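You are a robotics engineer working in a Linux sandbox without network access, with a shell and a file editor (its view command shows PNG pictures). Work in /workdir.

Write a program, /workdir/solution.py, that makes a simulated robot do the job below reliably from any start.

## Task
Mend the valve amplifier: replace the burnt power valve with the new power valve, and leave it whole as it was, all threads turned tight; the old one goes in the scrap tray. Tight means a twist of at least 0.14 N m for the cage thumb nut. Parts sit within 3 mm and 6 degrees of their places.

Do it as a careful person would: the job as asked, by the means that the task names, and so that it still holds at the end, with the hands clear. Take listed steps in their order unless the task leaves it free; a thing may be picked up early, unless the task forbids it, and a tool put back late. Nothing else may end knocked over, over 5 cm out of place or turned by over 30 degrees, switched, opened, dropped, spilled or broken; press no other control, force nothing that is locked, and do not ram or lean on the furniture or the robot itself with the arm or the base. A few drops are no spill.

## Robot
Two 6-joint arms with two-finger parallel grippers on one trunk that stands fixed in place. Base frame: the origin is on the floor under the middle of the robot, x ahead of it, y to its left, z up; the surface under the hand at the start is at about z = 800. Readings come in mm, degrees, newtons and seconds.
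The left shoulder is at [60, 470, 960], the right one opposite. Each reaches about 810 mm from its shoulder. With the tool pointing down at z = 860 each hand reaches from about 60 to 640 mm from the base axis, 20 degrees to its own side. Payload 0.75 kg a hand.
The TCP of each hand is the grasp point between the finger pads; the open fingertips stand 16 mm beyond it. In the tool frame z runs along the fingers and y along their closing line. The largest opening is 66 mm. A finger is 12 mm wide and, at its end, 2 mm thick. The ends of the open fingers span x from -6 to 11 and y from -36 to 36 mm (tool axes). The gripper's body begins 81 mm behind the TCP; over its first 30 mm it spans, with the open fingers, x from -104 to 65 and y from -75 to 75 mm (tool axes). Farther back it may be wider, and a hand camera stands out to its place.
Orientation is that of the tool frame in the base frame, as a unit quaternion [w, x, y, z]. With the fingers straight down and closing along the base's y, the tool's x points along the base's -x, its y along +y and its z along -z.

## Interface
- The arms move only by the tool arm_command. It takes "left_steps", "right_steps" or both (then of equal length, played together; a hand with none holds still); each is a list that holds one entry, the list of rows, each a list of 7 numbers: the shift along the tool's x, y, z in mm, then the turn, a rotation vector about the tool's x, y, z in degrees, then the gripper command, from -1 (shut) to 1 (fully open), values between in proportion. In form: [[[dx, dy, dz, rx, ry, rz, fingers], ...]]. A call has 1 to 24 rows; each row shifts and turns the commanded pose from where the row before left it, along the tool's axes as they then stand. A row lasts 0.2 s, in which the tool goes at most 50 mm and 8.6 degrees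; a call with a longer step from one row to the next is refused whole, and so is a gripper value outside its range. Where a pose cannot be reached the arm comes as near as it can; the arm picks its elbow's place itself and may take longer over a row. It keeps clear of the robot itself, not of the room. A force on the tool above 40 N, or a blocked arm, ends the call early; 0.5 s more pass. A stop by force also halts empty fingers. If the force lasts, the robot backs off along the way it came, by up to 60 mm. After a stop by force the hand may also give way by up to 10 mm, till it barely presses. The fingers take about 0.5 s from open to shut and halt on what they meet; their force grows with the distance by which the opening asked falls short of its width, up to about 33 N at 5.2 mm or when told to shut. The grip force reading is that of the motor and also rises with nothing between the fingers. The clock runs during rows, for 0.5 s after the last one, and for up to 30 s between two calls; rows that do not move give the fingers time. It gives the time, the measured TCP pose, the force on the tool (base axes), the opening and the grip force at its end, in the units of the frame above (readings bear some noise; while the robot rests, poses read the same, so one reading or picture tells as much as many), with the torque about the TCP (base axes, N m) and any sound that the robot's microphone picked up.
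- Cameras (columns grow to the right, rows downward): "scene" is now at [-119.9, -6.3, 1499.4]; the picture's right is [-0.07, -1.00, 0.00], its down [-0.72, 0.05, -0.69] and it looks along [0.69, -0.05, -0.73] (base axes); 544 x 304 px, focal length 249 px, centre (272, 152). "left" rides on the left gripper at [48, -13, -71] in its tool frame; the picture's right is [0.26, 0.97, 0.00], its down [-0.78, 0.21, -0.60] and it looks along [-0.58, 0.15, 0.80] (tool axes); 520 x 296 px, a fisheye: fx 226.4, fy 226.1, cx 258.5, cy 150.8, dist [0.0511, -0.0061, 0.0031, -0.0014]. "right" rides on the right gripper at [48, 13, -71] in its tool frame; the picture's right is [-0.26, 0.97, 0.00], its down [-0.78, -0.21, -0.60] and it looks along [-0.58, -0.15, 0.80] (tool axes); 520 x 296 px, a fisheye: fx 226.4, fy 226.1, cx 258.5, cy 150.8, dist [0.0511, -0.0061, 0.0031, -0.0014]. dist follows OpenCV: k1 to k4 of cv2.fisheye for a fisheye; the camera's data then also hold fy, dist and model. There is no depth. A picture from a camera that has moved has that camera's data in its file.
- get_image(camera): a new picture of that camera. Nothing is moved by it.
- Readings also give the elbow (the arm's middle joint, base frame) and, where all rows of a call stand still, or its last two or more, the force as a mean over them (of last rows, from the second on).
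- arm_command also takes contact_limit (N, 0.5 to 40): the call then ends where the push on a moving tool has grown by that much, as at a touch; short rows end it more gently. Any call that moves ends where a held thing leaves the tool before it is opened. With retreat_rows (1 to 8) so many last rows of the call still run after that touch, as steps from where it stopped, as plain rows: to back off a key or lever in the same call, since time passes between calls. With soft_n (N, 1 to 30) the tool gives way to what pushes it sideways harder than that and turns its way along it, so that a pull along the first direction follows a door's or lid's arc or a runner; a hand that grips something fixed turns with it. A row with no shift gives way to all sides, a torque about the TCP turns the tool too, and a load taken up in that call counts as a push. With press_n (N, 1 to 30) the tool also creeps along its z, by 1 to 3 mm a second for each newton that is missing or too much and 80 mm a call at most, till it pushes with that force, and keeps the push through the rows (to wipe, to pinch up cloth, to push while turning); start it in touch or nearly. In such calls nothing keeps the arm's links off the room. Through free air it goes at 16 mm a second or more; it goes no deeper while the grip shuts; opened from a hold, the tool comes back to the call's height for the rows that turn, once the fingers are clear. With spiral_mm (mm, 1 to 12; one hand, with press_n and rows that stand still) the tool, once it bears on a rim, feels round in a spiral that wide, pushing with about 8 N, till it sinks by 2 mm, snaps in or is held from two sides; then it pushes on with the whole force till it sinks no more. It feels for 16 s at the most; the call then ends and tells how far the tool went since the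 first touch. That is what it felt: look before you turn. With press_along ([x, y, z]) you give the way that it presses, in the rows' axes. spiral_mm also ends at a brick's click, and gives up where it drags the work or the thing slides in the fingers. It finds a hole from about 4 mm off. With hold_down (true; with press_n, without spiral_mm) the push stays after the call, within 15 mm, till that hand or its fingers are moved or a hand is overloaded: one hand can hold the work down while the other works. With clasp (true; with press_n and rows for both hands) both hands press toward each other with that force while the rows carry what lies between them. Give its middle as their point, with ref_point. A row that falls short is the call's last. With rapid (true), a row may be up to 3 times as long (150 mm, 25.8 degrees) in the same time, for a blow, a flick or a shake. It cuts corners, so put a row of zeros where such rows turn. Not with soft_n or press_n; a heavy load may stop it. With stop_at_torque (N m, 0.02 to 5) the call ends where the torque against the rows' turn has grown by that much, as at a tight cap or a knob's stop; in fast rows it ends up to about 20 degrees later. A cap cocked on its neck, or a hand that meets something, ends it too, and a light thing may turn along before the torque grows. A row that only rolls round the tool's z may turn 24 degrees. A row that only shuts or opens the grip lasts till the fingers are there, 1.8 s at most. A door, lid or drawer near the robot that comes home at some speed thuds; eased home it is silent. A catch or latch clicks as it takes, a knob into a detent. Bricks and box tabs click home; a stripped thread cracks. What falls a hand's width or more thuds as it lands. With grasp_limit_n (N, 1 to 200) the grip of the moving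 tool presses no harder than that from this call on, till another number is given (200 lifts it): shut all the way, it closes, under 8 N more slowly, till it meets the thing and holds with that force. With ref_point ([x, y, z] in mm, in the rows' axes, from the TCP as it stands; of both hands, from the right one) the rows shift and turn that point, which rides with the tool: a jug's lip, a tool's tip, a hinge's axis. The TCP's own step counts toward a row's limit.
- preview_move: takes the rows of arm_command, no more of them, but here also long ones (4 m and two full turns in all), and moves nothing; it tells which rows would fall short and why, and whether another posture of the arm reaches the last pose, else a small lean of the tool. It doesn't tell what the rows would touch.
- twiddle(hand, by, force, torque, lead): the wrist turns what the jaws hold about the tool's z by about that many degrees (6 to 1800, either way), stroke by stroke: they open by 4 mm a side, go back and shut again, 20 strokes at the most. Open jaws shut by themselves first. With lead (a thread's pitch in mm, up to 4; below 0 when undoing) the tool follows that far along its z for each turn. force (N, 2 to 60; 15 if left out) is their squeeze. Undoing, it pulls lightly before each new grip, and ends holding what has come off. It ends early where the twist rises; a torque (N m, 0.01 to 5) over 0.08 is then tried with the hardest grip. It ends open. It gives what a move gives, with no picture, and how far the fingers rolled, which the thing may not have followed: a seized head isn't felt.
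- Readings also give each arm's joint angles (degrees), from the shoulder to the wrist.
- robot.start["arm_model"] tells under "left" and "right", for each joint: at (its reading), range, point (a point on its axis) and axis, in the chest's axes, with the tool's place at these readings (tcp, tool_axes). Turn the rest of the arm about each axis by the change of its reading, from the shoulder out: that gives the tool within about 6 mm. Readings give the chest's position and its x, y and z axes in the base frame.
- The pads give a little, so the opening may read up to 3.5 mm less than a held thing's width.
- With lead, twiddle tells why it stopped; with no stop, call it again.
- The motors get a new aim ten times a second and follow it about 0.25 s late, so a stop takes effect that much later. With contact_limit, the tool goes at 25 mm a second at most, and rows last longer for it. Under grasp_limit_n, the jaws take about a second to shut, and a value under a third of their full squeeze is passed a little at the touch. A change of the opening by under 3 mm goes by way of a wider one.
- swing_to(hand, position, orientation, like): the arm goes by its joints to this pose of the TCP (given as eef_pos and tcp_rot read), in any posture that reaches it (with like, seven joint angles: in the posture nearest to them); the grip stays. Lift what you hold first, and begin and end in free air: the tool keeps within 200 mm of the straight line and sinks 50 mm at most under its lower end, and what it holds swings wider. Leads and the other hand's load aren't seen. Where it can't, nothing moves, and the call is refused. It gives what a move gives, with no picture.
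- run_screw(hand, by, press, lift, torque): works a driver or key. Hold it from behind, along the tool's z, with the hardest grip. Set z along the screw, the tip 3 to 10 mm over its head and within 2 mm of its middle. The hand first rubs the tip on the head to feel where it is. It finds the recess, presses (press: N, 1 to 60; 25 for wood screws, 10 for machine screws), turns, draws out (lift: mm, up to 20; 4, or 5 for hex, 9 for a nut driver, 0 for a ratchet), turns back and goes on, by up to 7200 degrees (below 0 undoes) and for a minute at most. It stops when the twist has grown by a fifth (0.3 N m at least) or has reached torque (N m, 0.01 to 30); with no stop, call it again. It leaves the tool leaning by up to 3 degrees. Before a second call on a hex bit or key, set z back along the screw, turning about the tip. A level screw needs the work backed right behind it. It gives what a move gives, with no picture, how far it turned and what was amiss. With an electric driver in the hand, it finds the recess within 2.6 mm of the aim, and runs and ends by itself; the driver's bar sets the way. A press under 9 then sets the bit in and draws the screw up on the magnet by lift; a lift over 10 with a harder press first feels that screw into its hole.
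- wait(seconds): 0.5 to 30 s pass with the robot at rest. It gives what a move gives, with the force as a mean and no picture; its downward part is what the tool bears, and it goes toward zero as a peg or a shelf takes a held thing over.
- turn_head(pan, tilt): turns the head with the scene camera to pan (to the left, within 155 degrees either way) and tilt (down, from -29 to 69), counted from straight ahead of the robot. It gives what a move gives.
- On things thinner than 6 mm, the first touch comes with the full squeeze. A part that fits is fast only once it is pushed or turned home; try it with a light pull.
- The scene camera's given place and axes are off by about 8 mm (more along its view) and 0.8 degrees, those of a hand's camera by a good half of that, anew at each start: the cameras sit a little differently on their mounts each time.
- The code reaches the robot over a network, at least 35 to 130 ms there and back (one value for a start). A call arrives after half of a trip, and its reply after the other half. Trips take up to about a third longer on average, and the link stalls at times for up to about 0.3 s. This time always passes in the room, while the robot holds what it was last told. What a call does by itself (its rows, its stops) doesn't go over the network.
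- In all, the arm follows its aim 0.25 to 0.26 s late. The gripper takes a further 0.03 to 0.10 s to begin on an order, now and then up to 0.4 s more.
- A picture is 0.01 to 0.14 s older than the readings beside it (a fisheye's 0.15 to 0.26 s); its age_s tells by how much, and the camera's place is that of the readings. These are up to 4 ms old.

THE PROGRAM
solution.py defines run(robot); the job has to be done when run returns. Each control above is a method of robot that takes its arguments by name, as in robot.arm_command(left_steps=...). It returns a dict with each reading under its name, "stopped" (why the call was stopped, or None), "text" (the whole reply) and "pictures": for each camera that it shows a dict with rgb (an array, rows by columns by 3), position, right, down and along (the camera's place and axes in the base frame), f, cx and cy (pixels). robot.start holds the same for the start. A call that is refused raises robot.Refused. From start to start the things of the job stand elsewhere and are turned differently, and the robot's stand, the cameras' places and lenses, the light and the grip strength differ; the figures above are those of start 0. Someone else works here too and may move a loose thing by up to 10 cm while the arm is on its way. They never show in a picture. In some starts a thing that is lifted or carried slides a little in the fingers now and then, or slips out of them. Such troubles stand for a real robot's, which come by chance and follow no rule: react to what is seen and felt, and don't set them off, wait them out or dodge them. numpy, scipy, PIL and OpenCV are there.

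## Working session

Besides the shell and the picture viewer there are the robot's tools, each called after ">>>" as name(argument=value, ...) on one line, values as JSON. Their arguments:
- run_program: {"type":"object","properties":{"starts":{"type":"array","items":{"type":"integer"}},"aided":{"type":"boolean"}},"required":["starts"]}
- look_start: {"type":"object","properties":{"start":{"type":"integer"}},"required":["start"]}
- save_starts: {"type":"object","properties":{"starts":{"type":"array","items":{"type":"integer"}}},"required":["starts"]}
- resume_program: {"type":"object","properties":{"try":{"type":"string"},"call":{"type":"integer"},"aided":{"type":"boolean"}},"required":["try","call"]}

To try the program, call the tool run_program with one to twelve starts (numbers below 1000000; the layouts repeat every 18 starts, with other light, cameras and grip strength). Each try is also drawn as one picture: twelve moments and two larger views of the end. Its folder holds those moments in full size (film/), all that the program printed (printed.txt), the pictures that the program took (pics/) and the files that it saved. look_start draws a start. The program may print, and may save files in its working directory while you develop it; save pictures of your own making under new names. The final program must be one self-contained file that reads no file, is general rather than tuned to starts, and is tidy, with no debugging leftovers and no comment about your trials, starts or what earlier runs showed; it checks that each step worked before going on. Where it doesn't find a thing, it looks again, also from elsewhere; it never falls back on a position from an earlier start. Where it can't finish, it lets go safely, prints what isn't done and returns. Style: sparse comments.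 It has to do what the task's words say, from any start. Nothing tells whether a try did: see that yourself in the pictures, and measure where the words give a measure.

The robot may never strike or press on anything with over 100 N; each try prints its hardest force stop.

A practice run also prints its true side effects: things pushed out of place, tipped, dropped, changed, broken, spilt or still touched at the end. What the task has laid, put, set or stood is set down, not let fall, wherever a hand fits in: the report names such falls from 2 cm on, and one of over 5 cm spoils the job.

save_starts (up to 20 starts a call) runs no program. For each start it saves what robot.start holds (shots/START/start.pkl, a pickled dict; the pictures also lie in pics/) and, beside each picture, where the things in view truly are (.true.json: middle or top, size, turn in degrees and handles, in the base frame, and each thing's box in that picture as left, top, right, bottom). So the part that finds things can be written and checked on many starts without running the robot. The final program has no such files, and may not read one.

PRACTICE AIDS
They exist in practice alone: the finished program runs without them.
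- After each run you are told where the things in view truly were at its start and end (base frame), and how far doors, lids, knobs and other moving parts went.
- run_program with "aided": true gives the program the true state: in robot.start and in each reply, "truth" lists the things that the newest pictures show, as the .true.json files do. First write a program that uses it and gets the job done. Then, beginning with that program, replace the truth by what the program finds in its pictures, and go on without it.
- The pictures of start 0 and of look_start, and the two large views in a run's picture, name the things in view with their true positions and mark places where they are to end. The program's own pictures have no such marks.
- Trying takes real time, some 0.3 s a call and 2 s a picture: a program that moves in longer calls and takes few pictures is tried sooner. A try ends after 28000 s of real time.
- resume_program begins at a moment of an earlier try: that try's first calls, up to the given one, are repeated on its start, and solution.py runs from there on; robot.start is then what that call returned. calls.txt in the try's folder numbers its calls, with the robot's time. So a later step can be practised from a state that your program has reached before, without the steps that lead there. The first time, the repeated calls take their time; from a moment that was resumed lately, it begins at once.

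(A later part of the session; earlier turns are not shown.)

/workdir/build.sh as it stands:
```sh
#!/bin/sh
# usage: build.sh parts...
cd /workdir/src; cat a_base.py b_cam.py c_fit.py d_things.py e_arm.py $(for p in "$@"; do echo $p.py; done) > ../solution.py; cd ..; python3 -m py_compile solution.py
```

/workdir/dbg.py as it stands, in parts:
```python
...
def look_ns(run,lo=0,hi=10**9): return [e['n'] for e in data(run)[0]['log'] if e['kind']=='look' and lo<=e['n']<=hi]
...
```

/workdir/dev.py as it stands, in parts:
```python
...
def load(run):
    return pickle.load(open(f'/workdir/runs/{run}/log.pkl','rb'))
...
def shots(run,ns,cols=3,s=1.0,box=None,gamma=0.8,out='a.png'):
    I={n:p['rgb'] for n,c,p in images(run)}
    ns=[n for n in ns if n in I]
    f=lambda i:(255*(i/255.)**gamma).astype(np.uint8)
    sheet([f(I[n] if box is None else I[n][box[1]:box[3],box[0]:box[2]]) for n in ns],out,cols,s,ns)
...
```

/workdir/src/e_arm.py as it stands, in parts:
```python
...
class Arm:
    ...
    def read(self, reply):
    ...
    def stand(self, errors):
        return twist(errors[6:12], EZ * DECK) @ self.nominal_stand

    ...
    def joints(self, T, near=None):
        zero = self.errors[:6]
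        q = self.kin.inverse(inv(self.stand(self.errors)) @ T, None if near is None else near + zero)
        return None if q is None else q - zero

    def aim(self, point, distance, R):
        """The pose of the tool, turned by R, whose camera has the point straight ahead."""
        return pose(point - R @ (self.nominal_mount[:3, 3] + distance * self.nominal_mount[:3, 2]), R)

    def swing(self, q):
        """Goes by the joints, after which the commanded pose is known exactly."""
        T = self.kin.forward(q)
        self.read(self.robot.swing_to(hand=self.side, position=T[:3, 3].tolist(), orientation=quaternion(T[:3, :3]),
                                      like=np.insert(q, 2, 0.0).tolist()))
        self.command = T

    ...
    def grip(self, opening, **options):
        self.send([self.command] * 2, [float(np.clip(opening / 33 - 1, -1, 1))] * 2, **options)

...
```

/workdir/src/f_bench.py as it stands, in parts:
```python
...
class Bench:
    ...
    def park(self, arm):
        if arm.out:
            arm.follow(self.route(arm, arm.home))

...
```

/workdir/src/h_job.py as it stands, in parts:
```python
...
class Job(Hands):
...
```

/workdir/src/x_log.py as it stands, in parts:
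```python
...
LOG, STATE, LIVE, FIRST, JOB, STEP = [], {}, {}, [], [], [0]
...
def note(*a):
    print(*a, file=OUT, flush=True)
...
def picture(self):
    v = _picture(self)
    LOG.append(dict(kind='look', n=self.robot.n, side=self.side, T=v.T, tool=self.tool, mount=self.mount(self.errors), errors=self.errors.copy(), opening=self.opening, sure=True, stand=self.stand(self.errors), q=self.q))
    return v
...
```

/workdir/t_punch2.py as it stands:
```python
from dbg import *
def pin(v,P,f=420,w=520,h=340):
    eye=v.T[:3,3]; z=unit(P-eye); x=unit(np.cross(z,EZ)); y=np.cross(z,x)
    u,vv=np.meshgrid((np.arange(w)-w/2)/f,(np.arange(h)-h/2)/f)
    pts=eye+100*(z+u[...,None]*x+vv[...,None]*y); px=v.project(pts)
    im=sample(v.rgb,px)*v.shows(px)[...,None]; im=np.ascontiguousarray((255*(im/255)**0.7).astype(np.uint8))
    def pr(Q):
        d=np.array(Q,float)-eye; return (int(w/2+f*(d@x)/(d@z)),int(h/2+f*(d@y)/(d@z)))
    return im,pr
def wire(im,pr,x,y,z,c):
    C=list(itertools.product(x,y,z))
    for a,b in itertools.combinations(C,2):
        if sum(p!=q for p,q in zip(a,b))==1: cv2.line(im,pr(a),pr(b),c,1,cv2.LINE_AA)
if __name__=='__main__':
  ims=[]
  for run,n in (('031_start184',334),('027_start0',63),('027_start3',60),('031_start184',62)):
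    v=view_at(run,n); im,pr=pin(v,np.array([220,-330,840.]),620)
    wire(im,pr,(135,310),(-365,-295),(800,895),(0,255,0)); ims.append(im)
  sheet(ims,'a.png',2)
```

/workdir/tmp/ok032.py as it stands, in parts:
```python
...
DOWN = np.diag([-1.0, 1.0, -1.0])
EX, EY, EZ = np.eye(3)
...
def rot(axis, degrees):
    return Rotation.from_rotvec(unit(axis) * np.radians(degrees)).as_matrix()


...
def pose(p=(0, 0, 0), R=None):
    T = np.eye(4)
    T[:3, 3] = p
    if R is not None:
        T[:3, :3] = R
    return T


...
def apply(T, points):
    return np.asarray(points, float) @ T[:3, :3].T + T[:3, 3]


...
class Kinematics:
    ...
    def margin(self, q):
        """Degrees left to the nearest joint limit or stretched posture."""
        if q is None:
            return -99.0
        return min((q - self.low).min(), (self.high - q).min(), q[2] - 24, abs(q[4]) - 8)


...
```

```bash
cd /workdir && cat src/x_log.py dbg.py; cat src/x_exp13.py; cat plantest.py t_cage2.py
```

```text
import os, pickle, traceback, time, json
np.set_printoptions(precision=2, suppress=True, linewidth=200)
RESUME = json.load(open('/workdir/resume.json')) if os.path.exists('/workdir/resume.json') else None
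LOG, STATE, LIVE, FIRST, JOB, STEP = [], {}, {}, [], [], [0]
SHAPES = dict(AMPLIFIER=AMPLIFIER, CAGE=CAGE, NUT=NUT, VALVE=VALVE, BURNT=BURNT, TRAY=TRAY)
def snapshot():
    s = {k: {a: b for a, b in vars(o).items() if a not in ('robot', 'reply', 'kin', 'found', 'arms')} for k, o in LIVE.items()}
    if JOB:
        j = JOB[0]
        s['things'] = [dict({a: b for a, b in vars(t).items() if a not in ('shape', 'arm', 'shell', 'scenes')}, arm=t.arm and t.arm.side, shape=([k for k, v in SHAPES.items() if v is t.shape] + [None])[0]) for t in j.things]
        s['job'] = dict(old=j.old and j.things.index(j.old), step=STEP[0], rest={a: b for a, b in vars(j).items() if type(b) in (np.ndarray, float, int, bool, tuple)})
    return pickle.dumps(s)
def saved():
    return pickle.loads(pickle.load(open('/workdir/runs/%s/state.pkl' % RESUME[0], 'rb'))[RESUME[1]])
_init = Arm.__init__
def init(self, robot, side):
    if RESUME:
        now = robot.start; robot.start = pickle.load(open('/workdir/runs/%s/log.pkl' % RESUME[0], 'rb'))['start']
        _init(self, robot, side); FIRST.append(robot.start); robot.start = now
        vars(self).update(saved()[side])
    else:
        _init(self, robot, side)
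    LIVE[side] = self
Arm.__init__ = init
_jinit = Job.__init__
def jinit(self, robot):
    _jinit(self, robot); JOB.append(self)
    if RESUME:
        s = saved()
        for t, d in zip(self.things, s['things']):
            shape = SHAPES.get(d['shape'], t.shape); d.pop('centre', 0); vars(t).update(d); t.shape = shape; t.scenes = []; t.arm = d['arm'] and LIVE[d['arm']]
        self.old = s['job']['old'] and self.things[s['job']['old']]; vars(self).update(s['job']['rest']); STEP[0] = s['job']['step']
Job.__init__ = jinit
_steps = Job.steps
def steps(self):
    def marked(k, name, f):
        STEP[0] = k; note('== [%d] t=%.0f step %d %s' % (self.robot.n, self.robot.clock, k, name)); return f()
    all_ = [(name, partial(marked, k, name, f)) for k, (name, f) in enumerate(_steps(self))]
    return all_[STEP[0]:(RESUME[2] if RESUME and len(RESUME) > 2 else None)]
Job.steps = steps
OUT = open("notes.txt", "w")
def note(*a):
    print(*a, file=OUT, flush=True)
def truth(r, name):
    t = r['truth']; t = t['things'] if isinstance(t, dict) else t
    return [x for x in t if x['name'] == name and 'centre' in x]
class Proxy:
    def __init__(s, robot):
        s._r = robot; s.start = robot.start; s.Refused = robot.Refused; s.n = RESUME[1] if RESUME else 0; s.clock = 0
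    def __getattr__(s, name):
        def call(**kw):
            STATE[s.n] = snapshot()
            try:
                r = getattr(s._r, name)(**kw)
            except s.Refused as e:
                note('  [%d] REFUSED' % s.n, name, e); raise
            s.n += 1; s.clock = r.get('clock') or s.clock
            LOG.append(dict(kind='call', n=s.n, name=name, kw=kw, r=r))
            if r.get('stopped'): note('  [%d] STOPPED' % s.n, r['stopped'])
            if r.get('heard'): note('  [%d] SOUND' % s.n, r['heard'])
            return r
        return call
_picture = Arm.picture
def picture(self):
    v = _picture(self)
    LOG.append(dict(kind='look', n=self.robot.n, side=self.side, T=v.T, tool=self.tool, mount=self.mount(self.errors), errors=self.errors.copy(), opening=self.opening, sure=True, stand=self.stand(self.errors), q=self.q))
    return v
Arm.picture = picture
_look = Bench.look
def look(self, arm):
    v = _look(self, arm)
    note('  [%d] look' % self.robot.n, arm.side, v.amp.count, round(v.amp.share, 2), 'tool', arm.tool[:3, 3], 'amp', show(self.amp.T))
    return v
Bench.look = look
_cal = Bench.calibrate
def cal(self, arm):
    _cal(self, arm); e = arm.errors
    note('  [%d] calibrated' % self.robot.n, arm.side, e[:6], arm.stand(e)[:3, 3], e[12:15], np.degrees(e[15:]))
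Bench.calibrate = cal
def show(x):
    if isinstance(x, Thing): return x.name
    if isinstance(x, View): return ''
    if isinstance(x, Arm): return x.side
    if isinstance(x, np.ndarray) and x.shape == (4, 4): return 'T%s/%s' % (x[:3, 3], np.degrees(log(x[:3, :3])).round(1))
    if isinstance(x, (list, tuple)): return '[%d]' % len(x) if len(x) > 4 else '(' + ' '.join(map(show, x)) + ')'
    return '%.2f' % x if isinstance(x, float) else str(x)
def traced(cls, name):
    f = getattr(cls, name)
    def g(self, *a, **k):
        try:
            r = f(self, *a, **k)
        except (Trouble, Lost) as e:
            note('  [%d] %s !! %r' % (self.robot.n, name, e)); raise
        th = [x for x in a if isinstance(x, Thing)]
        arm = [x for x in self.arms if x.out]
        note('  [%d] %s(%s) -> %s' % (self.robot.n, name, ' '.join(show(x) for x in a if not isinstance(x, (list, np.ndarray))), show(r)), *([('T=' + show(th[0].T)) if th[0].T is not None else 'held=' + show(inv(th[0].held)) if th[0].arm else 'lost'] if th else []),
             *(['F', arm[0].force, 'o', arm[0].opening] if arm and name in ('close', 'lower', 'comes_off', 'check_held') else []),
             *(['fit', self.found.count, round(self.found.share, 2)] if name.startswith('check') else []),
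             *(['slid', round(self.slid.share, 2), np.array(apart(self.slid.T, self.found.T))] if name.startswith('check') else []), *([self.filled] if name == 'tray_is_filled' else []))
        return r
    setattr(cls, name, g)
for cls, names in ((Bench, 'confirm find'), (Hands, 'plan check check_held close lower goes_in put'), (Job, 'centre_on comes_off tighten recover tray_is_filled')):
    for name in names.split():
        if hasattr(cls, name): traced(cls, name)
_run = run
def run(robot):
    p = Proxy(robot)
    try:
        _run(p)
    except Exception:
        note(traceback.format_exc()); print(traceback.format_exc()[-600:])
    finally:
        note('calls', p.n, 'cpu', time.process_time(), 'clock', p.clock)
        STATE[p.n] = snapshot(); pickle.dump(STATE, open('state.pkl', 'wb'))
        pickle.dump(dict(start=FIRST[0] if FIRST else robot.start, log=LOG), open('log.pkl', 'wb'))
from dev import *
import sys
exec(src('a_base','b_cam','c_fit','d_things','e_arm','f_bench','g_hands','h_job'))
G=globals(); SH=dict(AMPLIFIER=AMPLIFIER, CAGE=CAGE, NUT=NUT, VALVE=VALVE, BURNT=BURNT, TRAY=TRAY)
_c={}
def data(run):
    if run not in _c: _c[run]=load(run),pickle.load(open(f'/workdir/runs/{run}/state.pkl','rb'))
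    return _c[run]
def job_at(run,n):
    """state after call n (and the computing that followed it)"""
    D,S=data(run); s=pickle.loads(S[n])
    class R:
        start=D['start']; Refused=KeyError
    j=Job(R)
    for a in j.arms:
        vars(a).update(s[a.side])
    for t,d in zip(j.things,s['things']):
        shape=SH.get(d['shape'],t.shape); d.pop('centre',0); vars(t).update(d); t.shape=shape; t.arm=d['arm'] and j.arms[SIDES.index(d['arm'])]
    j.old=s['job']['old'] and j.things[s['job']['old']]; vars(j).update(s['job']['rest'])
    return j
def call(run,n): return [e for e in data(run)[0]['log'] if e['kind']=='call' and e['n']==n][0]
def view_at(run,n):
    D,S=data(run); e=[e for e in D['log'] if e['kind']=='look' and e['n']==n][0]; r=call(run,n)['r']
    v=View(r['pictures'][e['side']]); v.T=e['T']; v.tool=e['T']@inv(e['mount']); v.hand=placed(fingers(e['opening']),v.tool); v.sure=e['sure']; v.side=e['side']; v.truth=r.get('truth'); v.e=e
    return v
def look_ns(run,lo=0,hi=10**9): return [e['n'] for e in data(run)[0]['log'] if e['kind']=='look' and lo<=e['n']<=hi]
def tr(r,name):
    t=r['truth'] if isinstance(r,dict) and 'truth' in r else r; t=t['things'] if isinstance(t,dict) else t
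    return [x for x in t if x['name']==name and 'centre' in x]
def draw(run,n,who=None,s=2,box=None,amp=False):
    j=job_at(run,n); v=view_at(run,n)
    who=dict(amp=1,cage=2,tray=3,new=4,n0=5,n1=6,old=7,good=8)[who]; t=j.things[who]
    T=t.T if t.T is not None else v.tool@t.held
    return overlay(G,v,placed(t.shape.solids,T),j.scenery(v,j.things[who])+(placed(FITTINGS,T) if who==1 else []),s,box=box)
def ents(run,lo,hi):
    for e in data(run)[0]['log']:
        if e['kind']=='call' and lo<=e['n']<=hi: yield e


def _run(robot):
    job = Job(robot)
    arm = job.arms[0]
    start = arm.tool
    def step(h):
        arm.lean_on(raised(start, h))
        note('   h', h, 'dz', (arm.tool - start)[:3, 3], 'F', arm.force, 'o', arm.opening, arm.reply.get('sound'), [l for l in arm.reply['text'].split('\n') if ':' not in l or 'sound' in l or 'heard' in l])
        return (arm.tool - start)[2, 3]
    for push in (None, -2, -5, -9, -14, -20):
        note('push', push)
        if push is not None:
            for h in (4, 2, 0):
                step(h)
            step(push)
        for h in range(0, 26, 3):
            if step(h) > 4:
                break
from dbg import *
import json,time,sys
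from multiprocessing import Pool
AX={8:(-18,103),9:(117,92),12:(81,91)}
def setup(s):
    class R: start=pickle.load(open(f'shots/{s}/start.pkl','rb'))
    A=[t for c in ('scene','left','right') for t in json.load(open(f'shots/{s}/pics/000_{c}.true.json'))['things']]
    c=np.array([t['centre'] for t in A if t['name']=='valve cage'][0])*(1,1,0)
    j=Job(R)
    for a in j.arms: a.nominal_stand=pose(-c); a.q=a.home
    tv=[t for t in A if t['name']=='power valve' and np.hypot(*(t['centre']-c)[:2])>40][0]
    tt=[t for t in A if t['name']=='scrap tray' and 'top' in t][0]
    j.shift(j.tray,pose(np.array(tt['top'])-c-(0,0,4.7),rot(EZ,tt['yaw'])))
    j.shift(j.new,pose(tv['centre']-c,rot(EZ,tv['yaw'])@rot(EX,tv['tilt']) if s not in AX else rot(EZ,AX[s][0])@rot(EY,AX[s][1]))@pose((0,0,-39.5)))
    if tv['tilt']>45:
        z=j.new.T[:3,2]; y=unit(np.cross(EZ,z)); j.new.T[:3,:3]=np.c_[np.cross(y,z),y,z]
    return j,c
def desc(j,th,base,goals):
    for k,(place,least) in enumerate(itertools.product(((base,goals),j.spots(th)),(1.0,0.45))):
        if p:=j.plan(th,*place,least): break
    else: return 'NONE',None
    arm,grip,T,_=p
    c,g=j.best_goal(th,arm,grip,place[0].T,place[1],j.obstacles(th),least,arm.joints(T@grip))
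    lean=np.degrees(np.arctan2(-grip[2,0],-grip[2,2]))
    return f'{["","tight ","STAGE ","STAGE tight "][k]}{arm.side[0]}{lean:.0f}@{grip[2,3]:.0f}/{c:.1f}',place[0].T@g
LY=[g for T in [pose(EZ * 4, rot(EZ, yaw + end)) @ VALVE.rests[1] for yaw in (0, 20, -20) for end in (0, 180)] for g in turned(T)]
def one(s):
    j,c=setup(s); o=[f'{s} {c[:2]}']; t0=time.time()
    for nut,y in zip(j.nuts,STUDS): nut.T=pose((36,y,DECK))
    d,g=desc(j,j.cage,*j.spots(j.cage)); o+=['cage',d,str(g[:2,3])]; j.cage.T=g
    j.old=j.valves[0]; d,g=desc(j,j.old,j.tray,LY); o+=['old',d]; j.old.T=g
    d,g=desc(j,j.new,j.amp,turned(j.old.home)); o+=['new',d]
    if 'STAGE' in d:
        j.new.T=g; o+=[str(g[:3,3]),str(g[:3,2]),desc(j,j.new,j.amp,turned(j.old.home))[0]]
    j.new.T=j.old.home
    o+=['back',desc(j,j.cage,j.amp,[(j.cage.home,0)])[0],'%.0fs'%(time.time()-t0)]
    return ' '.join(o)
if __name__=='__main__': print('\n'.join(Pool(2).map(one,[int(a) for a in sys.argv[1:]] or range(18),1)))
from dbg import *
import time
from multiprocessing import Pool
def one(a):
    d,run,n=a; j=job_at(run,n); v=view_at(run,n); T0=j.cage.T; t0=time.time(); oth=j.scenery(v,j.cage)
    if v.T[2,2]>-0.5: return ''
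    j.cage.astray=True; j.cage.centre=np.array([0,0,47.])
    S=j.candidates(j.cage,v)
    return f'{d} {run[-3:]} {n} el{v.T[2,2]:.1f} off {np.linalg.norm(v.on_plane(v.c,DECK)[:2]-T0[:2,3]):.0f} true {match(v,CAGE,T0,oth):.2f} | '+' '.join('%.2f (%.0f,%.0f)'%(s,*apart(T,T0)) for s,T in S[:8])+' %.0fs\n'%(time.time()-t0)
print(''.join(Pool(2).map(one,pickle.load(open('tmp/cageviews.pkl','rb')),1)))
```

```bash
cd /workdir && cat t_12.py t_12b.py dev.py t_punch3.py; ls runs/032_start390 runs/032_start390/pics | head -40; python3 - <<'E'
import json
for s in range(18):
    A=[t for c in ('scene','left','right') for t in json.load(open(f'shots/{s}/pics/000_{c}.true.json'))['things']]
    c=[t['centre'] for t in A if t['name']=='valve cage'][0]
    tv=[t for t in A if t['name']=='power valve' and ((t['centre'][0]-c[0])**2+(t['centre'][1]-c[1])**2)>1600][0]
    tt=[t for t in A if t['name']=='scrap tray' and 'top' in t][0]
    print(s,[round(x) for x in c[:2]],'valve',[round(a-b) for a,b in zip(tv['centre'][:2],c)],round(tv['centre'][2],1),tv['yaw'],tv['tilt'],'tray',[round(a-b) for a,b in zip(tt['top'][:2],c)],tt['yaw'])
print(sorted({t['name'] for t in A}))
E
```

```text
from plantest import *
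j,c=setup(12); arm=j.arms[1]; T0=j.new.T
obs=Obstacles(KEEP_OUT); ground=Obstacles(GROUND)
def one(a):
  skew,depth=a
  best=[]
  for z in (42,50,58,66):
      for lean in range(-150,151,4):
        for turn in np.arange(0,360,4):
            g=pose(EZ*z,rot(EX,skew))@grip_at(0,lean,depth=depth)
            T=T0@spin(turn)@g
            if T[2,2]>-0.2 or T[0,2]<0.3: continue
            q=arm.joints(T)
            m=arm.kin.margin(q)
            if m<0.5: continue
            op=min(66,26/np.cos(np.radians(skew))+14*abs(np.tan(np.radians(skew)))+5)
            r=obs.room(arm,q,op)
            g=ground.room(arm,q,op)
            best.append((min(r,0.45)*3+g,r,g,m,z,depth,lean,turn,op,np.degrees(np.arctan2(T[1,2],T[0,2])),np.degrees(np.arccos(-T[2,2])),np.degrees(np.arcsin(T[2,1]))))
  best.sort(key=lambda b:-b[0])
  return '\n'.join(f'{skew} {np.round(b[1:],1)} ' for b in best[:1])
print('\n'.join(Pool(2).map(one,list(itertools.product(range(-30,61,15),(11,14))))))
from plantest import *
def one(a):
    j,c=setup(12); j.cage.T=pose((5,180,BOARD),rot(EZ,90))
    j.old=j.valves[0]; j.old.T=None
    dx,yaw=a
    C=apply(j.new.T,EZ*39.5); j.new.T=pose(C+(dx,0,0),rot(EZ,yaw))@pose(-C)@j.new.T
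    return a,desc(j,j.new,j.amp,turned(j.old.home))[0]
for r in Pool(2).map(one,list(itertools.product((-20,-40,-60,-80),(-30,0,30)))): print(r)
import pickle,numpy as np,cv2
from PIL import Image
np.set_printoptions(precision=2,suppress=True,linewidth=200)
def load(run):
    return pickle.load(open(f'/workdir/runs/{run}/log.pkl','rb'))
def pics(run,tag=None,side=None):
    return [e for e in load(run)['log'] if e['kind']=='pic' and (tag is None or e['tag'].startswith(tag)) and (side is None or e['cam']==side)]
def sheet(ims,out,cols=2,s=1.0,labels=None):
    ims=[cv2.resize(i,None,fx=s,fy=s,interpolation=cv2.INTER_CUBIC) if s!=1 else i.copy() for i in ims]
    h,w=max(i.shape[0] for i in ims),max(i.shape[1] for i in ims)
    W=np.zeros((h*((len(ims)+cols-1)//cols),w*cols,3),np.uint8)
    for k,i in enumerate(ims):
        i=np.ascontiguousarray(i if i.ndim==3 else np.dstack([i]*3))
        cv2.putText(i,str(labels[k] if labels else k),(3,14),0,0.45,(0,255,255),1)
        W[(k//cols)*h:(k//cols)*h+i.shape[0],(k%cols)*w:(k%cols)*w+i.shape[1]]=i
    Image.fromarray(W).save('/workdir/tmp/'+out)
def grid(im,s,box=None,step=20,gamma=1.0):
    l,t,r,b=box or (0,0,im.shape[1],im.shape[0])
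    im=(255*(np.asarray(im,float)/255)**gamma).astype(np.uint8)
    o=cv2.resize(im[t:b,l:r],None,fx=s,fy=s,interpolation=cv2.INTER_CUBIC)
    for x in range(-(-l//step)*step,r,step):
        cv2.putText(o,str(x),(int((x-l+.5)*s)-10,o.shape[0]-4),0,0.35,(0,255,255),1)
        for y in range(-(-t//step)*step,b,step): cv2.circle(o,(int((x-l+.5)*s),int((y-t+.5)*s)),1,(0,255,255),-1)
    for y in range(-(-t//step)*step,b,step): cv2.putText(o,str(y),(2,int((y-t+.5)*s)+4),0,0.35,(0,255,255),1)
    return o
def overlay(g,view,solids,others=[],s=3,span=3,gamma=0.7,box=None):
    im=(255*(view.rgb/255)**gamma).astype(np.uint8)
    o=cv2.resize(im,None,fx=s,fy=s,interpolation=cv2.INTER_CUBIC)
    e=g['visible_edges'](view,solids,others)
    if len(e.points):
        off,q=g['find_edges'](view,e,span)
        for p,a,b in zip(view.project(e.points),off,q):
            c=(0,255,0) if b>0.2 and abs(a)<1 else (255,160,0) if b>0.2 else (255,0,255)
            cv2.circle(o,(int(((p[0]+.5)*s-.5)*8),int(((p[1]+.5)*s-.5)*8)),8,c,-1,cv2.LINE_AA,3)
    if box is not None:
        l,t,r,b=[int(x*s) for x in box]; o=o[max(t,0):b,max(l,0):r]
    return o
def src(*names):
    return ''.join(open(f'/workdir/src/{n}.py').read() for n in names)
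def calls(run): return [e for e in load(run)['log'] if e['kind']=='call']
def images(run,lo=0,hi=10**9,cam=None):
    return [(e['n'],e['kw']['camera'],e['r']['pictures'][e['kw']['camera']]) for e in calls(run) if e['name']=='get_image' and lo<=e['n']<=hi and cam in(None,e['kw']['camera'])]
def shots(run,ns,cols=3,s=1.0,box=None,gamma=0.8,out='a.png'):
    I={n:p['rgb'] for n,c,p in images(run)}
    ns=[n for n in ns if n in I]
    f=lambda i:(255*(i/255.)**gamma).astype(np.uint8)
    sheet([f(I[n] if box is None else I[n][box[1]:box[3],box[0]:box[2]]) for n in ns],out,cols,s,ns)
def looks(g,run):
    L=load(run)['log']; I={e['n']:e['r']['pictures'][e['kw']['camera']] for e in L if e['kind']=='call' and e['name']=='get_image'}
    out={}
    for e in L:
        if e['kind']=='look':
            v=g['View'](I[e['n']]); v.T=e['T']; v.e=e; v.tool=e['T']@g['inv'](e['mount']); v.hand=g['placed'](g['fingers'](e['opening']),v.tool); out[e['n']]=v
    return out
def rect(g,v,O,u,w,size,s=6,step=10,gamma=0.6):
    """picture rectified on the plane O + a*u (right) + b*w (up)"""
    a=(np.arange(int(size[0]*s))+.5)/s-size[0]/2; b=size[1]/2-(np.arange(int(size[1]*s))+.5)/s
    P=np.array(O,float)+a[None,:,None]*np.array(u,float)+b[:,None,None]*np.array(w,float)
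    px=v.project(P); im=g['sample'](v.rgb,px)*v.shows(px)[...,None]; im=np.ascontiguousarray((255*(im/255)**gamma).astype(np.uint8))
    for k in np.arange(-(size[0]//2//step)*step,size[0]/2,step):
        for j in np.arange(-(size[1]//2//step)*step,size[1]/2,step):
            cv2.circle(im,(int((k+size[0]/2)*s),int((size[1]/2-j)*s)),2 if k==0 or j==0 else 1,(255,0,0) if k==0 and j==0 else (0,255,255),-1)
    return im
def views(g,run):
    """every hand picture of a run, posed by the arm's state just after it"""
    D=load(run); S=pickle.load(open(f'/workdir/runs/{run}/state.pkl','rb')); out={}
    L={e['n']:e for e in D['log'] if e['kind']=='look'}
    class R: start=D['start']
    arms={s:g['Arm'](R,s) for s in g['SIDES']}
    for e in D['log']:
        if e['kind']=='call' and e['name']=='get_image' and e['kw']['camera']!='scene' and e['n'] in S:
            s=e['kw']['camera']; a=arms[s]; vars(a).update(pickle.loads(S[e['n']])[s])
            v=g['View'](e['r']['pictures'][s]); v.mount=a.mount(a.errors); v.T=L[e['n']]['T'] if e['n'] in L else a.tool@v.mount
            v.tool=v.T@g['inv'](v.mount); v.opening=a.opening; v.hand=g['placed'](g['fingers'](a.opening),v.tool); v.truth=e['r'].get('truth'); v.side=s; v.n=e['n']; v.stand=a.stand(a.errors)
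            out[e['n']]=v
    return out
from t_punch2 import *
ims=[]
for run,n in (('031_start184',334),('027_start0',63),('027_start3',60),('031_start184',62)):
    v=view_at(run,n); im,pr=pin(v,np.array([200,-330,840.]),620)
    wire(im,pr,(135,325),(-378,-282),(800,805),(255,255,0))
    wire(im,pr,(150,240),(-376,-284),(832,840),(255,0,0))
    wire(im,pr,(112,300),(-347,-313),(878,890),(0,255,0)); ims.append(im)
sheet(ims,'a.png',2)
runs/032_start390:
calls.txt
film
film.png
log.pkl
notes.txt
pics
printed.txt
solution.py
state.pkl

runs/032_start390/pics:
000_left.json
000_left.png
000_right.json
000_right.png
000_scene.json
000_scene.png
002_left.json
002_left.png
004_right.json
004_right.png
007_scene.json
007_scene.png
010_left.json
010_left.png
014_left.json
014_left.png
017_left.json
017_left.png
020_left.json
020_left.png
024_left.json
024_left.png
027_left.json
027_left.png
030_left.json
030_left.png
032_left.json
032_left.png
0 [355, 80] valve [135, -223] 839.0 159.0 0 tray [-3, -222] 121.0
1 [405, 180] valve [-79, 80] 824.0 -135.0 92 tray [-35, -200] -90.0
2 [355, 30] valve [56, -230] 823.0 170.0 92 tray [-35, -200] -90.0
3 [405, 130] valve [-80, -93] 824.0 -171.0 92 tray [-35, -200] -90.0
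4 [355, 80] valve [-25, 149] 824.0 81.0 92 tray [26, -240] 6.0
5 [405, -20] valve [-89, 32] 824.0 -171.0 92 tray [-35, -200] -90.0
6 [355, 80] valve [135, -97] 839.0 122.0 0 tray [-35, -200] -90.0
7 [355, 80] valve [131, -98] 839.0 144.0 0 tray [-28, -206] -79.0
8 [355, 80] valve [137, -154] 819.0 72.0 103 tray [-35, -200] -90.0
9 [355, 180] valve [166, -166] 815.0 27.0 94 tray [-35, -200] -90.0
10 [405, 30] valve [138, -210] 839.0 102.0 0 tray [-35, -200] -90.0
11 [355, 80] valve [-88, 4] 823.0 -97.0 93 tray [-35, -200] -90.0
12 [455, 180] valve [219, -239] 815.0 -9.0 91 tray [-28, -211] 47.0
13 [355, 80] valve [127, -71] 839.0 127.0 0 tray [-35, -200] -90.0
14 [355, 30] valve [-84, -48] 824.0 16.0 92 tray [-35, -200] -90.0
15 [405, 30] valve [-87, 127] 823.0 -91.0 93 tray [-35, -200] -90.0
16 [355, 30] valve [150, -189] 839.0 62.0 0 tray [-35, -200] -90.0
17 [355, -20] valve [105, -173] 824.0 -19.0 92 tray [-34, -185] 97.0
['amplifier service board', 'burnt power valve', 'cage thumb nut', 'cell tester', 'guitar bridge', 'pick punch lever', 'pickup bobbin', 'plastic card', 'power valve', 'scrap tray', 'valve amplifier', 'valve cage']
```

>>> look_start(start=12)

```text
clock: 0.0
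left_eef_pos: [315.8, 274.6, 1161.0]
left_tcp_rot: [-0.004, 0.001, 1.0, 0.003]
left_wrist_force: [1.1, -0.3, -0.7]
left_torque: [0.0, 0.03, -0.01]
left_opening: 65.9
left_grip_force: 0.1
left_joint angles: [37.3, -3.6, 0.0, 74.6, 0.1, 109.6, 37.2]
left_elbow: [92.1, 444.9, 1262.9]
right_eef_pos: [289.3, -22.4, 1043.5]
right_tcp_rot: [-0.003, -0.001, 1.0, -0.006]
right_wrist_force: [1.0, -0.9, -0.2]
right_torque: [-0.01, 0.0, 0.0]
right_opening: 65.9
right_grip_force: 0.0
right_joint angles: [62.9, 32.8, 0.0, 45.1, 0.0, 102.9, 62.7]
right_elbow: [157.1, -281.1, 1180.0]
chest position: [-0.2, -0.0, 960.1]
chest axes: [[1.0, -0.0002, 0.0], [0.0002, 1.0, 0.0], [0.0, 0.0, 1.0]]
head pan, tilt: [-8.0, 39.7]
pictures: runs/033_start12/pics/000_scene.png, runs/033_start12/pics/000_right.png, runs/033_start12/pics/000_left.png
```

```bash
cd /workdir && export OMP_NUM_THREADS=1 && grep -v ' look ' runs/032_start390/notes.txt | sed 's/  */ /g' | cut -c1-160 | sed -n '1,12p;60,110p'; python3 - <<'E'
from dbg import *
print(look_ns('032_start390',60,100), look_ns('032_start390',330,500))
E
```

```text
== [0] t=0 step 0 find the amplifier
 [28] calibrated left [-0.63 0.2 0.28 1.65 -1.26 0.35] [-453.4 -179.21 0.4 ] [-3.57 1.65 -6.84] [-0.01 0.21 -0.19]
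 [55] calibrated right [ 0.73 0.16 -0.31 -1.86 -0.79 2.84] [-462.38 -177.98 1.77] [-3.85 -5.74 1.68] [-0.05 0.1 0.32]
== [55] t=129 step 1 find the scrap tray
 [61] confirm(scrap tray) -> True T=T[ -27.21 -210.85 808.29]/[-0. -0. 47.1]
 [61] find(scrap tray) -> None T=T[ -27.21 -210.85 808.29]/[-0. -0. 47.1]
== [61] t=142 step 2 find the new valve
 [67] confirm(new valve) -> False lost
 [75] confirm(new valve) -> True T=T[ 222.15 -237.8 814.2 ]/[ 77.9 63.5 -77.4]
 [75] find(new valve) -> None T=T[ 222.15 -237.8 814.2 ]/[ 77.9 63.5 -77.4]
== [75] t=172 step 3 take a thumb nut off
 [80] check(thumb nut ) -> None T=T[ 0.04 -87.93 856.7 ]/[-0. 0. 90.] fit 28 0.9 slid 0.9 [0.06 0. ]
 [282] check_held(cage) -> held=T[-0.05 -3.63 83.86]/[126.6 127.4 -0.5] F [ 3.2 -0.7 -0.6] o 51.3 fit 219 0.52 slid 0.53 [0.4 0.32]
 [290] lower(cage 4) -> 0.54 held=T[-0.05 -3.63 83.86]/[126.6 127.4 -0.5] F [-0.7 -0.2 14.6] o 51.3
 [291] put(cage board 0.00) -> left T=T[ 5. 180. 808.3]/[ 0. 0. 90.]
 [293] check(cage ) -> None T=T[ 5.42 179.9 808.36]/[ 0. -0. 89.9] fit 241 0.69 slid 0.68 [0.02 0. ]
== [293] t=717 step 6 tell which valve is burnt
== [295] t=721 step 7 put the burnt valve in the tray
 [297] check(scrap tray ) -> None T=T[ -25.36 -211.15 808.29]/[-0. -0. 47.4] fit 56 0.66 slid 0.87 [1.4 0.79]
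 [297] tray_is_filled() -> False 0
 [297] plan(burnt valve scrap tray 1.00) -> (left T[-4.51 0. 55.15]/[ 0. 110. 0.] T[ 0.54 -27.76 855.5 ]/[ 0. -0. 8.1]) T=T[ 0.54 -27.76 855.5 ]/[0. 0. 0.6]
 [300] check(burnt valve ) -> None T=T[ 0.48 -27.62 855.5 ]/[-0. -0. 8.1] fit 34 0.4 slid 0.51 [2.17 0. ]
 [304] check(burnt valve 1.50) -> None T=T[ 0.2 -27.55 855.49]/[-0. -0. 8.1] fit 98 0.78 slid 0.78 [0.43 0. ]
 [308] close(burnt valve left) -> None held=T[-3.61 0. 55.82]/[ 0.1 109.8 -0.1] F [-1.1 1.8 0.1] o 25.5
 [311] SOUND pop
 [313] check_held(burnt valve) -> held=T[-3.63 0.11 55.82]/[ 0.1 109.8 -0. ] F [ 0.1 -0.9 -1.2] o 25.5 fit 87 0.71 slid 0.74 [1.79 2.77]
 [316] check_held(burnt valve) -> held=T[-3.66 0.12 55.73]/[ 0.1 109.8 -0. ] F [-4.6 4.7 -0.5] o 25.5 fit 90 0.65 slid 0.64 [0.9 0.73]
 [316] check(scrap tray ) -> None T=T[ -25.9 -210.64 808.31]/[-0. -0. 47.5] fit 49 0.57 slid 0.6 [0.43 0.48]
 [321] check_held(burnt valve) -> held=T[-3.68 0.09 55.69]/[ 0.1 109.8 -0. ] F [ 1.2 -1.5 -0.4] o 25.5 fit 76 0.51 slid 0.52 [1.08 0.83]
 [326] lower(burnt valve 4) -> 1.49 held=T[-3.68 0.09 55.69]/[ 0.1 109.8 -0. ] F [-2. 3.1 5.7] o 25.5
 [327] put(burnt valve scrap tray 0.00) -> left T=T[ -41. -247.12 827.99]/[-53.6 80.2 51.8]
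 [331] check(scrap tray ) -> None T=T[ -25.87 -210.72 808.33]/[ 0. -0. 47.6] fit 64 0.76 slid 0.72 [0.82 0.16]
 [331] tray_is_filled() -> True 117
== [331] t=807 step 8 fit the new valve
 [331] plan(new valve amplifier 1.00) -> None T=T[ 222.15 -237.8 814.2 ]/[ 77.9 63.5 -77.4]
 [331] plan(new valve amplifier 0.45) -> None T=T[ 222.15 -237.8 814.2 ]/[ 77.9 63.5 -77.4]
 [331] plan(new valve board 1.00) -> None T=T[ 222.15 -237.8 814.2 ]/[ 77.9 63.5 -77.4]
 [331] plan(new valve board 0.45) -> None T=T[ 222.15 -237.8 814.2 ]/[ 77.9 63.5 -77.4]
 [333] recover() -> None
== [333] t=820 step 8 fit the new valve
 [340] confirm(new valve) -> True T=T[ 224.43 -237.05 812.69]/[ 76.6 64.6 -76.3]
 [340] find(new valve) -> None T=T[ 224.43 -237.05 812.69]/[ 76.6 64.6 -76.3]
 [340] plan(new valve amplifier 1.00) -> None T=T[ 224.43 -237.05 812.69]/[ 76.6 64.6 -76.3]
 [340] plan(new valve amplifier 0.45) -> None T=T[ 224.43 -237.05 812.69]/[ 76.6 64.6 -76.3]
 [340] plan(new valve board 1.00) -> None T=T[ 224.43 -237.05 812.69]/[ 76.6 64.6 -76.3]
 [340] plan(new valve board 0.45) -> None T=T[ 224.43 -237.05 812.69]/[ 76.6 64.6 -76.3]
 [342] recover() -> None
== [342] t=851 step 8 fit the new valve
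 [348] confirm(new valve) -> True T=T[ 221.53 -236.88 814.14]/[ 76.3 65.4 -75.3]
 [348] find(new valve) -> None T=T[ 221.53 -236.88 814.14]/[ 76.3 65.4 -75.3]
 [348] plan(new valve amplifier 1.00) -> None T=T[ 221.53 -236.88 814.14]/[ 76.3 65.4 -75.3]
 [348] plan(new valve amplifier 0.45) -> None T=T[ 221.53 -236.88 814.14]/[ 76.3 65.4 -75.3]
 [348] plan(new valve board 1.00) -> None T=T[ 221.53 -236.88 814.14]/[ 76.3 65.4 -75.3]
 [348] plan(new valve board 0.45) -> None T=T[ 221.53 -236.88 814.14]/[ 76.3 65.4 -75.3]
 [350] recover() -> None
== [350] t=873 step 8 fit the new valve
 [356] confirm(new valve) -> True T=T[ 222.09 -237.4 812.9 ]/[ 75.2 65.3 -75.2]
 [356] find(new valve) -> None T=T[ 222.09 -237.4 812.9 ]/[ 75.2 65.3 -75.2]
 [356] plan(new valve amplifier 1.00) -> None T=T[ 222.09 -237.4 812.9 ]/[ 75.2 65.3 -75.2]
 [356] plan(new valve amplifier 0.45) -> None T=T[ 222.09 -237.4 812.9 ]/[ 75.2 65.3 -75.2]
 [356] plan(new valve board 1.00) -> None T=T[ 222.09 -237.4 812.9 ]/[ 75.2 65.3 -75.2]
 [356] plan(new valve board 0.45) -> None T=T[ 222.09 -237.4 812.9 ]/[ 75.2 65.3 -75.2]
 [358] recover() -> None
[61, 63, 65, 67, 69, 71, 73, 75, 80, 85, 89, 99] [331, 336, 338, 340, 344, 346, 348, 352, 354, 356, 360, 362, 364, 368, 370, 372, 376, 378, 380, 384, 386, 388, 392, 394, 396, 400, 402, 404]
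```

View /workdir/runs/033_start12/pics/000_scene.png

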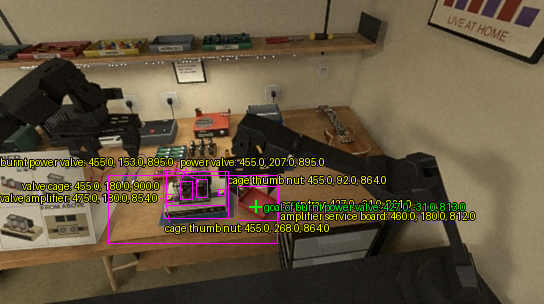

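```bash
cd /workdir && export OMP_NUM_THREADS=1 && cat t_punch2.py; python3 - <<'E'
from dbg import *
shots('032_start390',[63,65,67,69,71,73,75,336,338,340,344,346],3,1.0)
E
```

```text
from dbg import *
def pin(v,P,f=420,w=520,h=340):
    eye=v.T[:3,3]; z=unit(P-eye); x=unit(np.cross(z,EZ)); y=np.cross(z,x)
    u,vv=np.meshgrid((np.arange(w)-w/2)/f,(np.arange(h)-h/2)/f)
    pts=eye+100*(z+u[...,None]*x+vv[...,None]*y); px=v.project(pts)
    im=sample(v.rgb,px)*v.shows(px)[...,None]; im=np.ascontiguousarray((255*(im/255)**0.7).astype(np.uint8))
    def pr(Q):
        d=np.array(Q,float)-eye; return (int(w/2+f*(d@x)/(d@z)),int(h/2+f*(d@y)/(d@z)))
    return im,pr
def wire(im,pr,x,y,z,c):
    C=list(itertools.product(x,y,z))
    for a,b in itertools.combinations(C,2):
        if sum(p!=q for p,q in zip(a,b))==1: cv2.line(im,pr(a),pr(b),c,1,cv2.LINE_AA)
if __name__=='__main__':
  ims=[]
  for run,n in (('031_start184',334),('027_start0',63),('027_start3',60),('031_start184',62)):
    v=view_at(run,n); im,pr=pin(v,np.array([220,-330,840.]),620)
    wire(im,pr,(135,310),(-365,-295),(800,895),(0,255,0)); ims.append(im)
  sheet(ims,'a.png',2)
```

View /workdir/tmp/a.png

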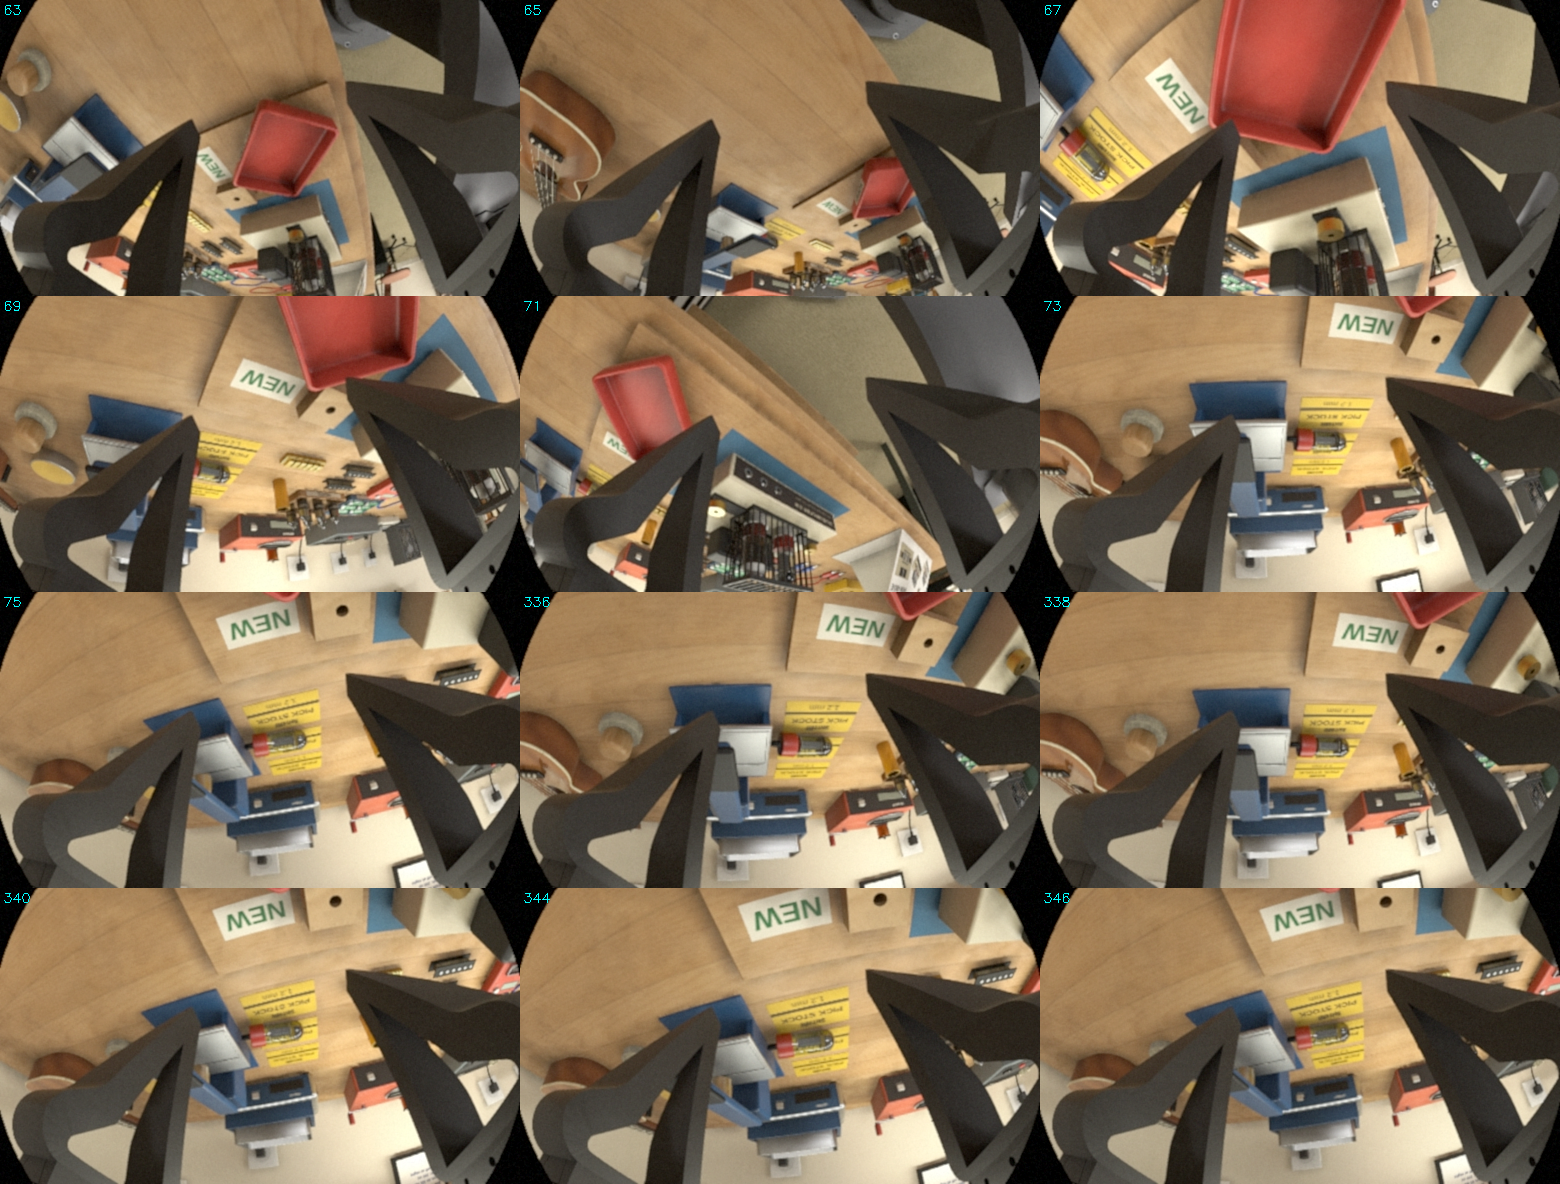

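```bash
cd /workdir && export OMP_NUM_THREADS=1 && cat > src/x_exp14.py <<'E'


def _run(robot):
    job = Job(robot)
    L, R = job.arms
    job.park(L); job.park(R)
    base = lambda arm, T: arm.stand(arm.errors) @ T
    for lean, roll, opening in ((0, 0, 66), (0, 0, 31), (0, 45, 31), (0, 90, 31), (0, 135, 31), (0, -45, 31), (0, -90, 31)):
        T = base(R, pose((330, -130, 1040), rot(EZ, roll) @ DOWN))
        R.swing(R.joints(T))
        R.grip(opening)
        point = apply(R.tool, (0, 0, -100))
        if L.out is False or not L.out:
            options = []
            for yaw, tilt, rl in itertools.product(range(-130, -50, 10), range(70, 130, 10), range(0, 360, 30)):
                cam = rot(EZ, yaw) @ rot(EY, 90) @ rot(EZ, rl)
                Rm = cam @ L.nominal_mount[:3, :3].T
                P = L.aim(point, 260, Rm)
                options.append((L.kin.margin(L.joints(P)) - abs(yaw + 90) / 2, P))
            m, P = max(options, key=lambda o: o[0]); note('margin', m, P)
            L.swing(L.joints(P))
        R.read(robot.wait(seconds=0.5))
        v = L.picture()
        LOG[-1]['other'] = R.tool; LOG[-1]['other_opening'] = R.opening
E
echo '["032_start390", 331]' > resume.json && ./build.sh f_bench g_hands h_job x_log x_exp14
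```

```text
(no output)
```

>>> resume_program(try="032_start390", call=331)

```text
start 390: the program ran to its end; ended at 842 s after 30 calls; force stops 0; side effects: none; picture: runs/034_start390/film.png
truly, at the start (base frame, mm): valve cage middle [455.0, 180.0, 900.0], turned -90.0 degrees; power valve middle [455.0, 207.0, 895.0], turned -90.0 degrees; power valve middle [674.0, -59.0, 815.0], turned -9.0 degrees; cage thumb nut middle [455.0, 268.0, 864.0], turned -90.0 degrees; cage thumb nut middle [455.0, 92.0, 864.0], turned -90.0 degrees; burnt power valve middle [455.0, 153.0, 895.0], turned -90.0 degrees; scrap tray top [427.0, -31.0, 813.0], turned 47.0 degrees; scrap tray middle [427.0, -31.0, 821.0], turned 47.0 degrees; valve amplifier middle [475.0, 180.0, 854.0], turned -90.0 degrees; amplifier service board middle [460.0, 180.0, 812.0], turned -90.0 degrees; pick punch lever middle [653.0, -150.0, 880.0], turned to -0.0 degrees (shut 0.0, open 10.0); plastic card middle [640.0, -40.0, 801.0], turned -89.0 degrees; guitar bridge middle [630.0, 75.0, 806.0], turned -90.0 degrees
truly, at the end (base frame, mm): valve cage middle [460.0, 360.0, 856.0], turned 0.0 degrees; power valve middle [454.0, 206.0, 895.0], turned -90.0 degrees; power valve middle [674.0, -59.0, 815.0], turned -9.0 degrees; cage thumb nut middle [491.0, 269.0, 860.0], turned 21.0 degrees; cage thumb nut middle [489.0, 92.0, 860.0], turned -27.0 degrees; burnt power valve middle [432.0, -33.0, 828.0], turned -21.0 degrees; scrap tray top [427.0, -31.0, 813.0], turned 47.0 degrees; scrap tray middle [427.0, -31.0, 821.0], turned 47.0 degrees; valve amplifier middle [474.0, 180.0, 854.0], turned -90.0 degrees; pick punch lever middle [653.0, -150.0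, 880.0], turned to -0.0 degrees (shut 0.0, open 10.0); amplifier service board middle [460.0, 180.0, 812.0], turned -90.0 degrees; plastic card middle [640.0, -40.0, 801.0], turned -89.0 degrees; felt polishing pad middle [650.0, -280.0, 820.0], turned -90.0 degrees; guitar bridge middle [630.0, 75.0, 806.0], turned -90.0 degrees; pick punch middle [685.0, -150.0, 837.0], turned -90.0 degrees
truly, parts that move: pick punch lever turns from 0 (shut) to 10 (open) degrees: -0 at the start, -0 to -0 on the way, -0 at the end; top spares drawers spares drawer slides from 0 (shut) to 328 (open) mm: 0 at the start, 0 to 0 on the way, 0 at the end
```

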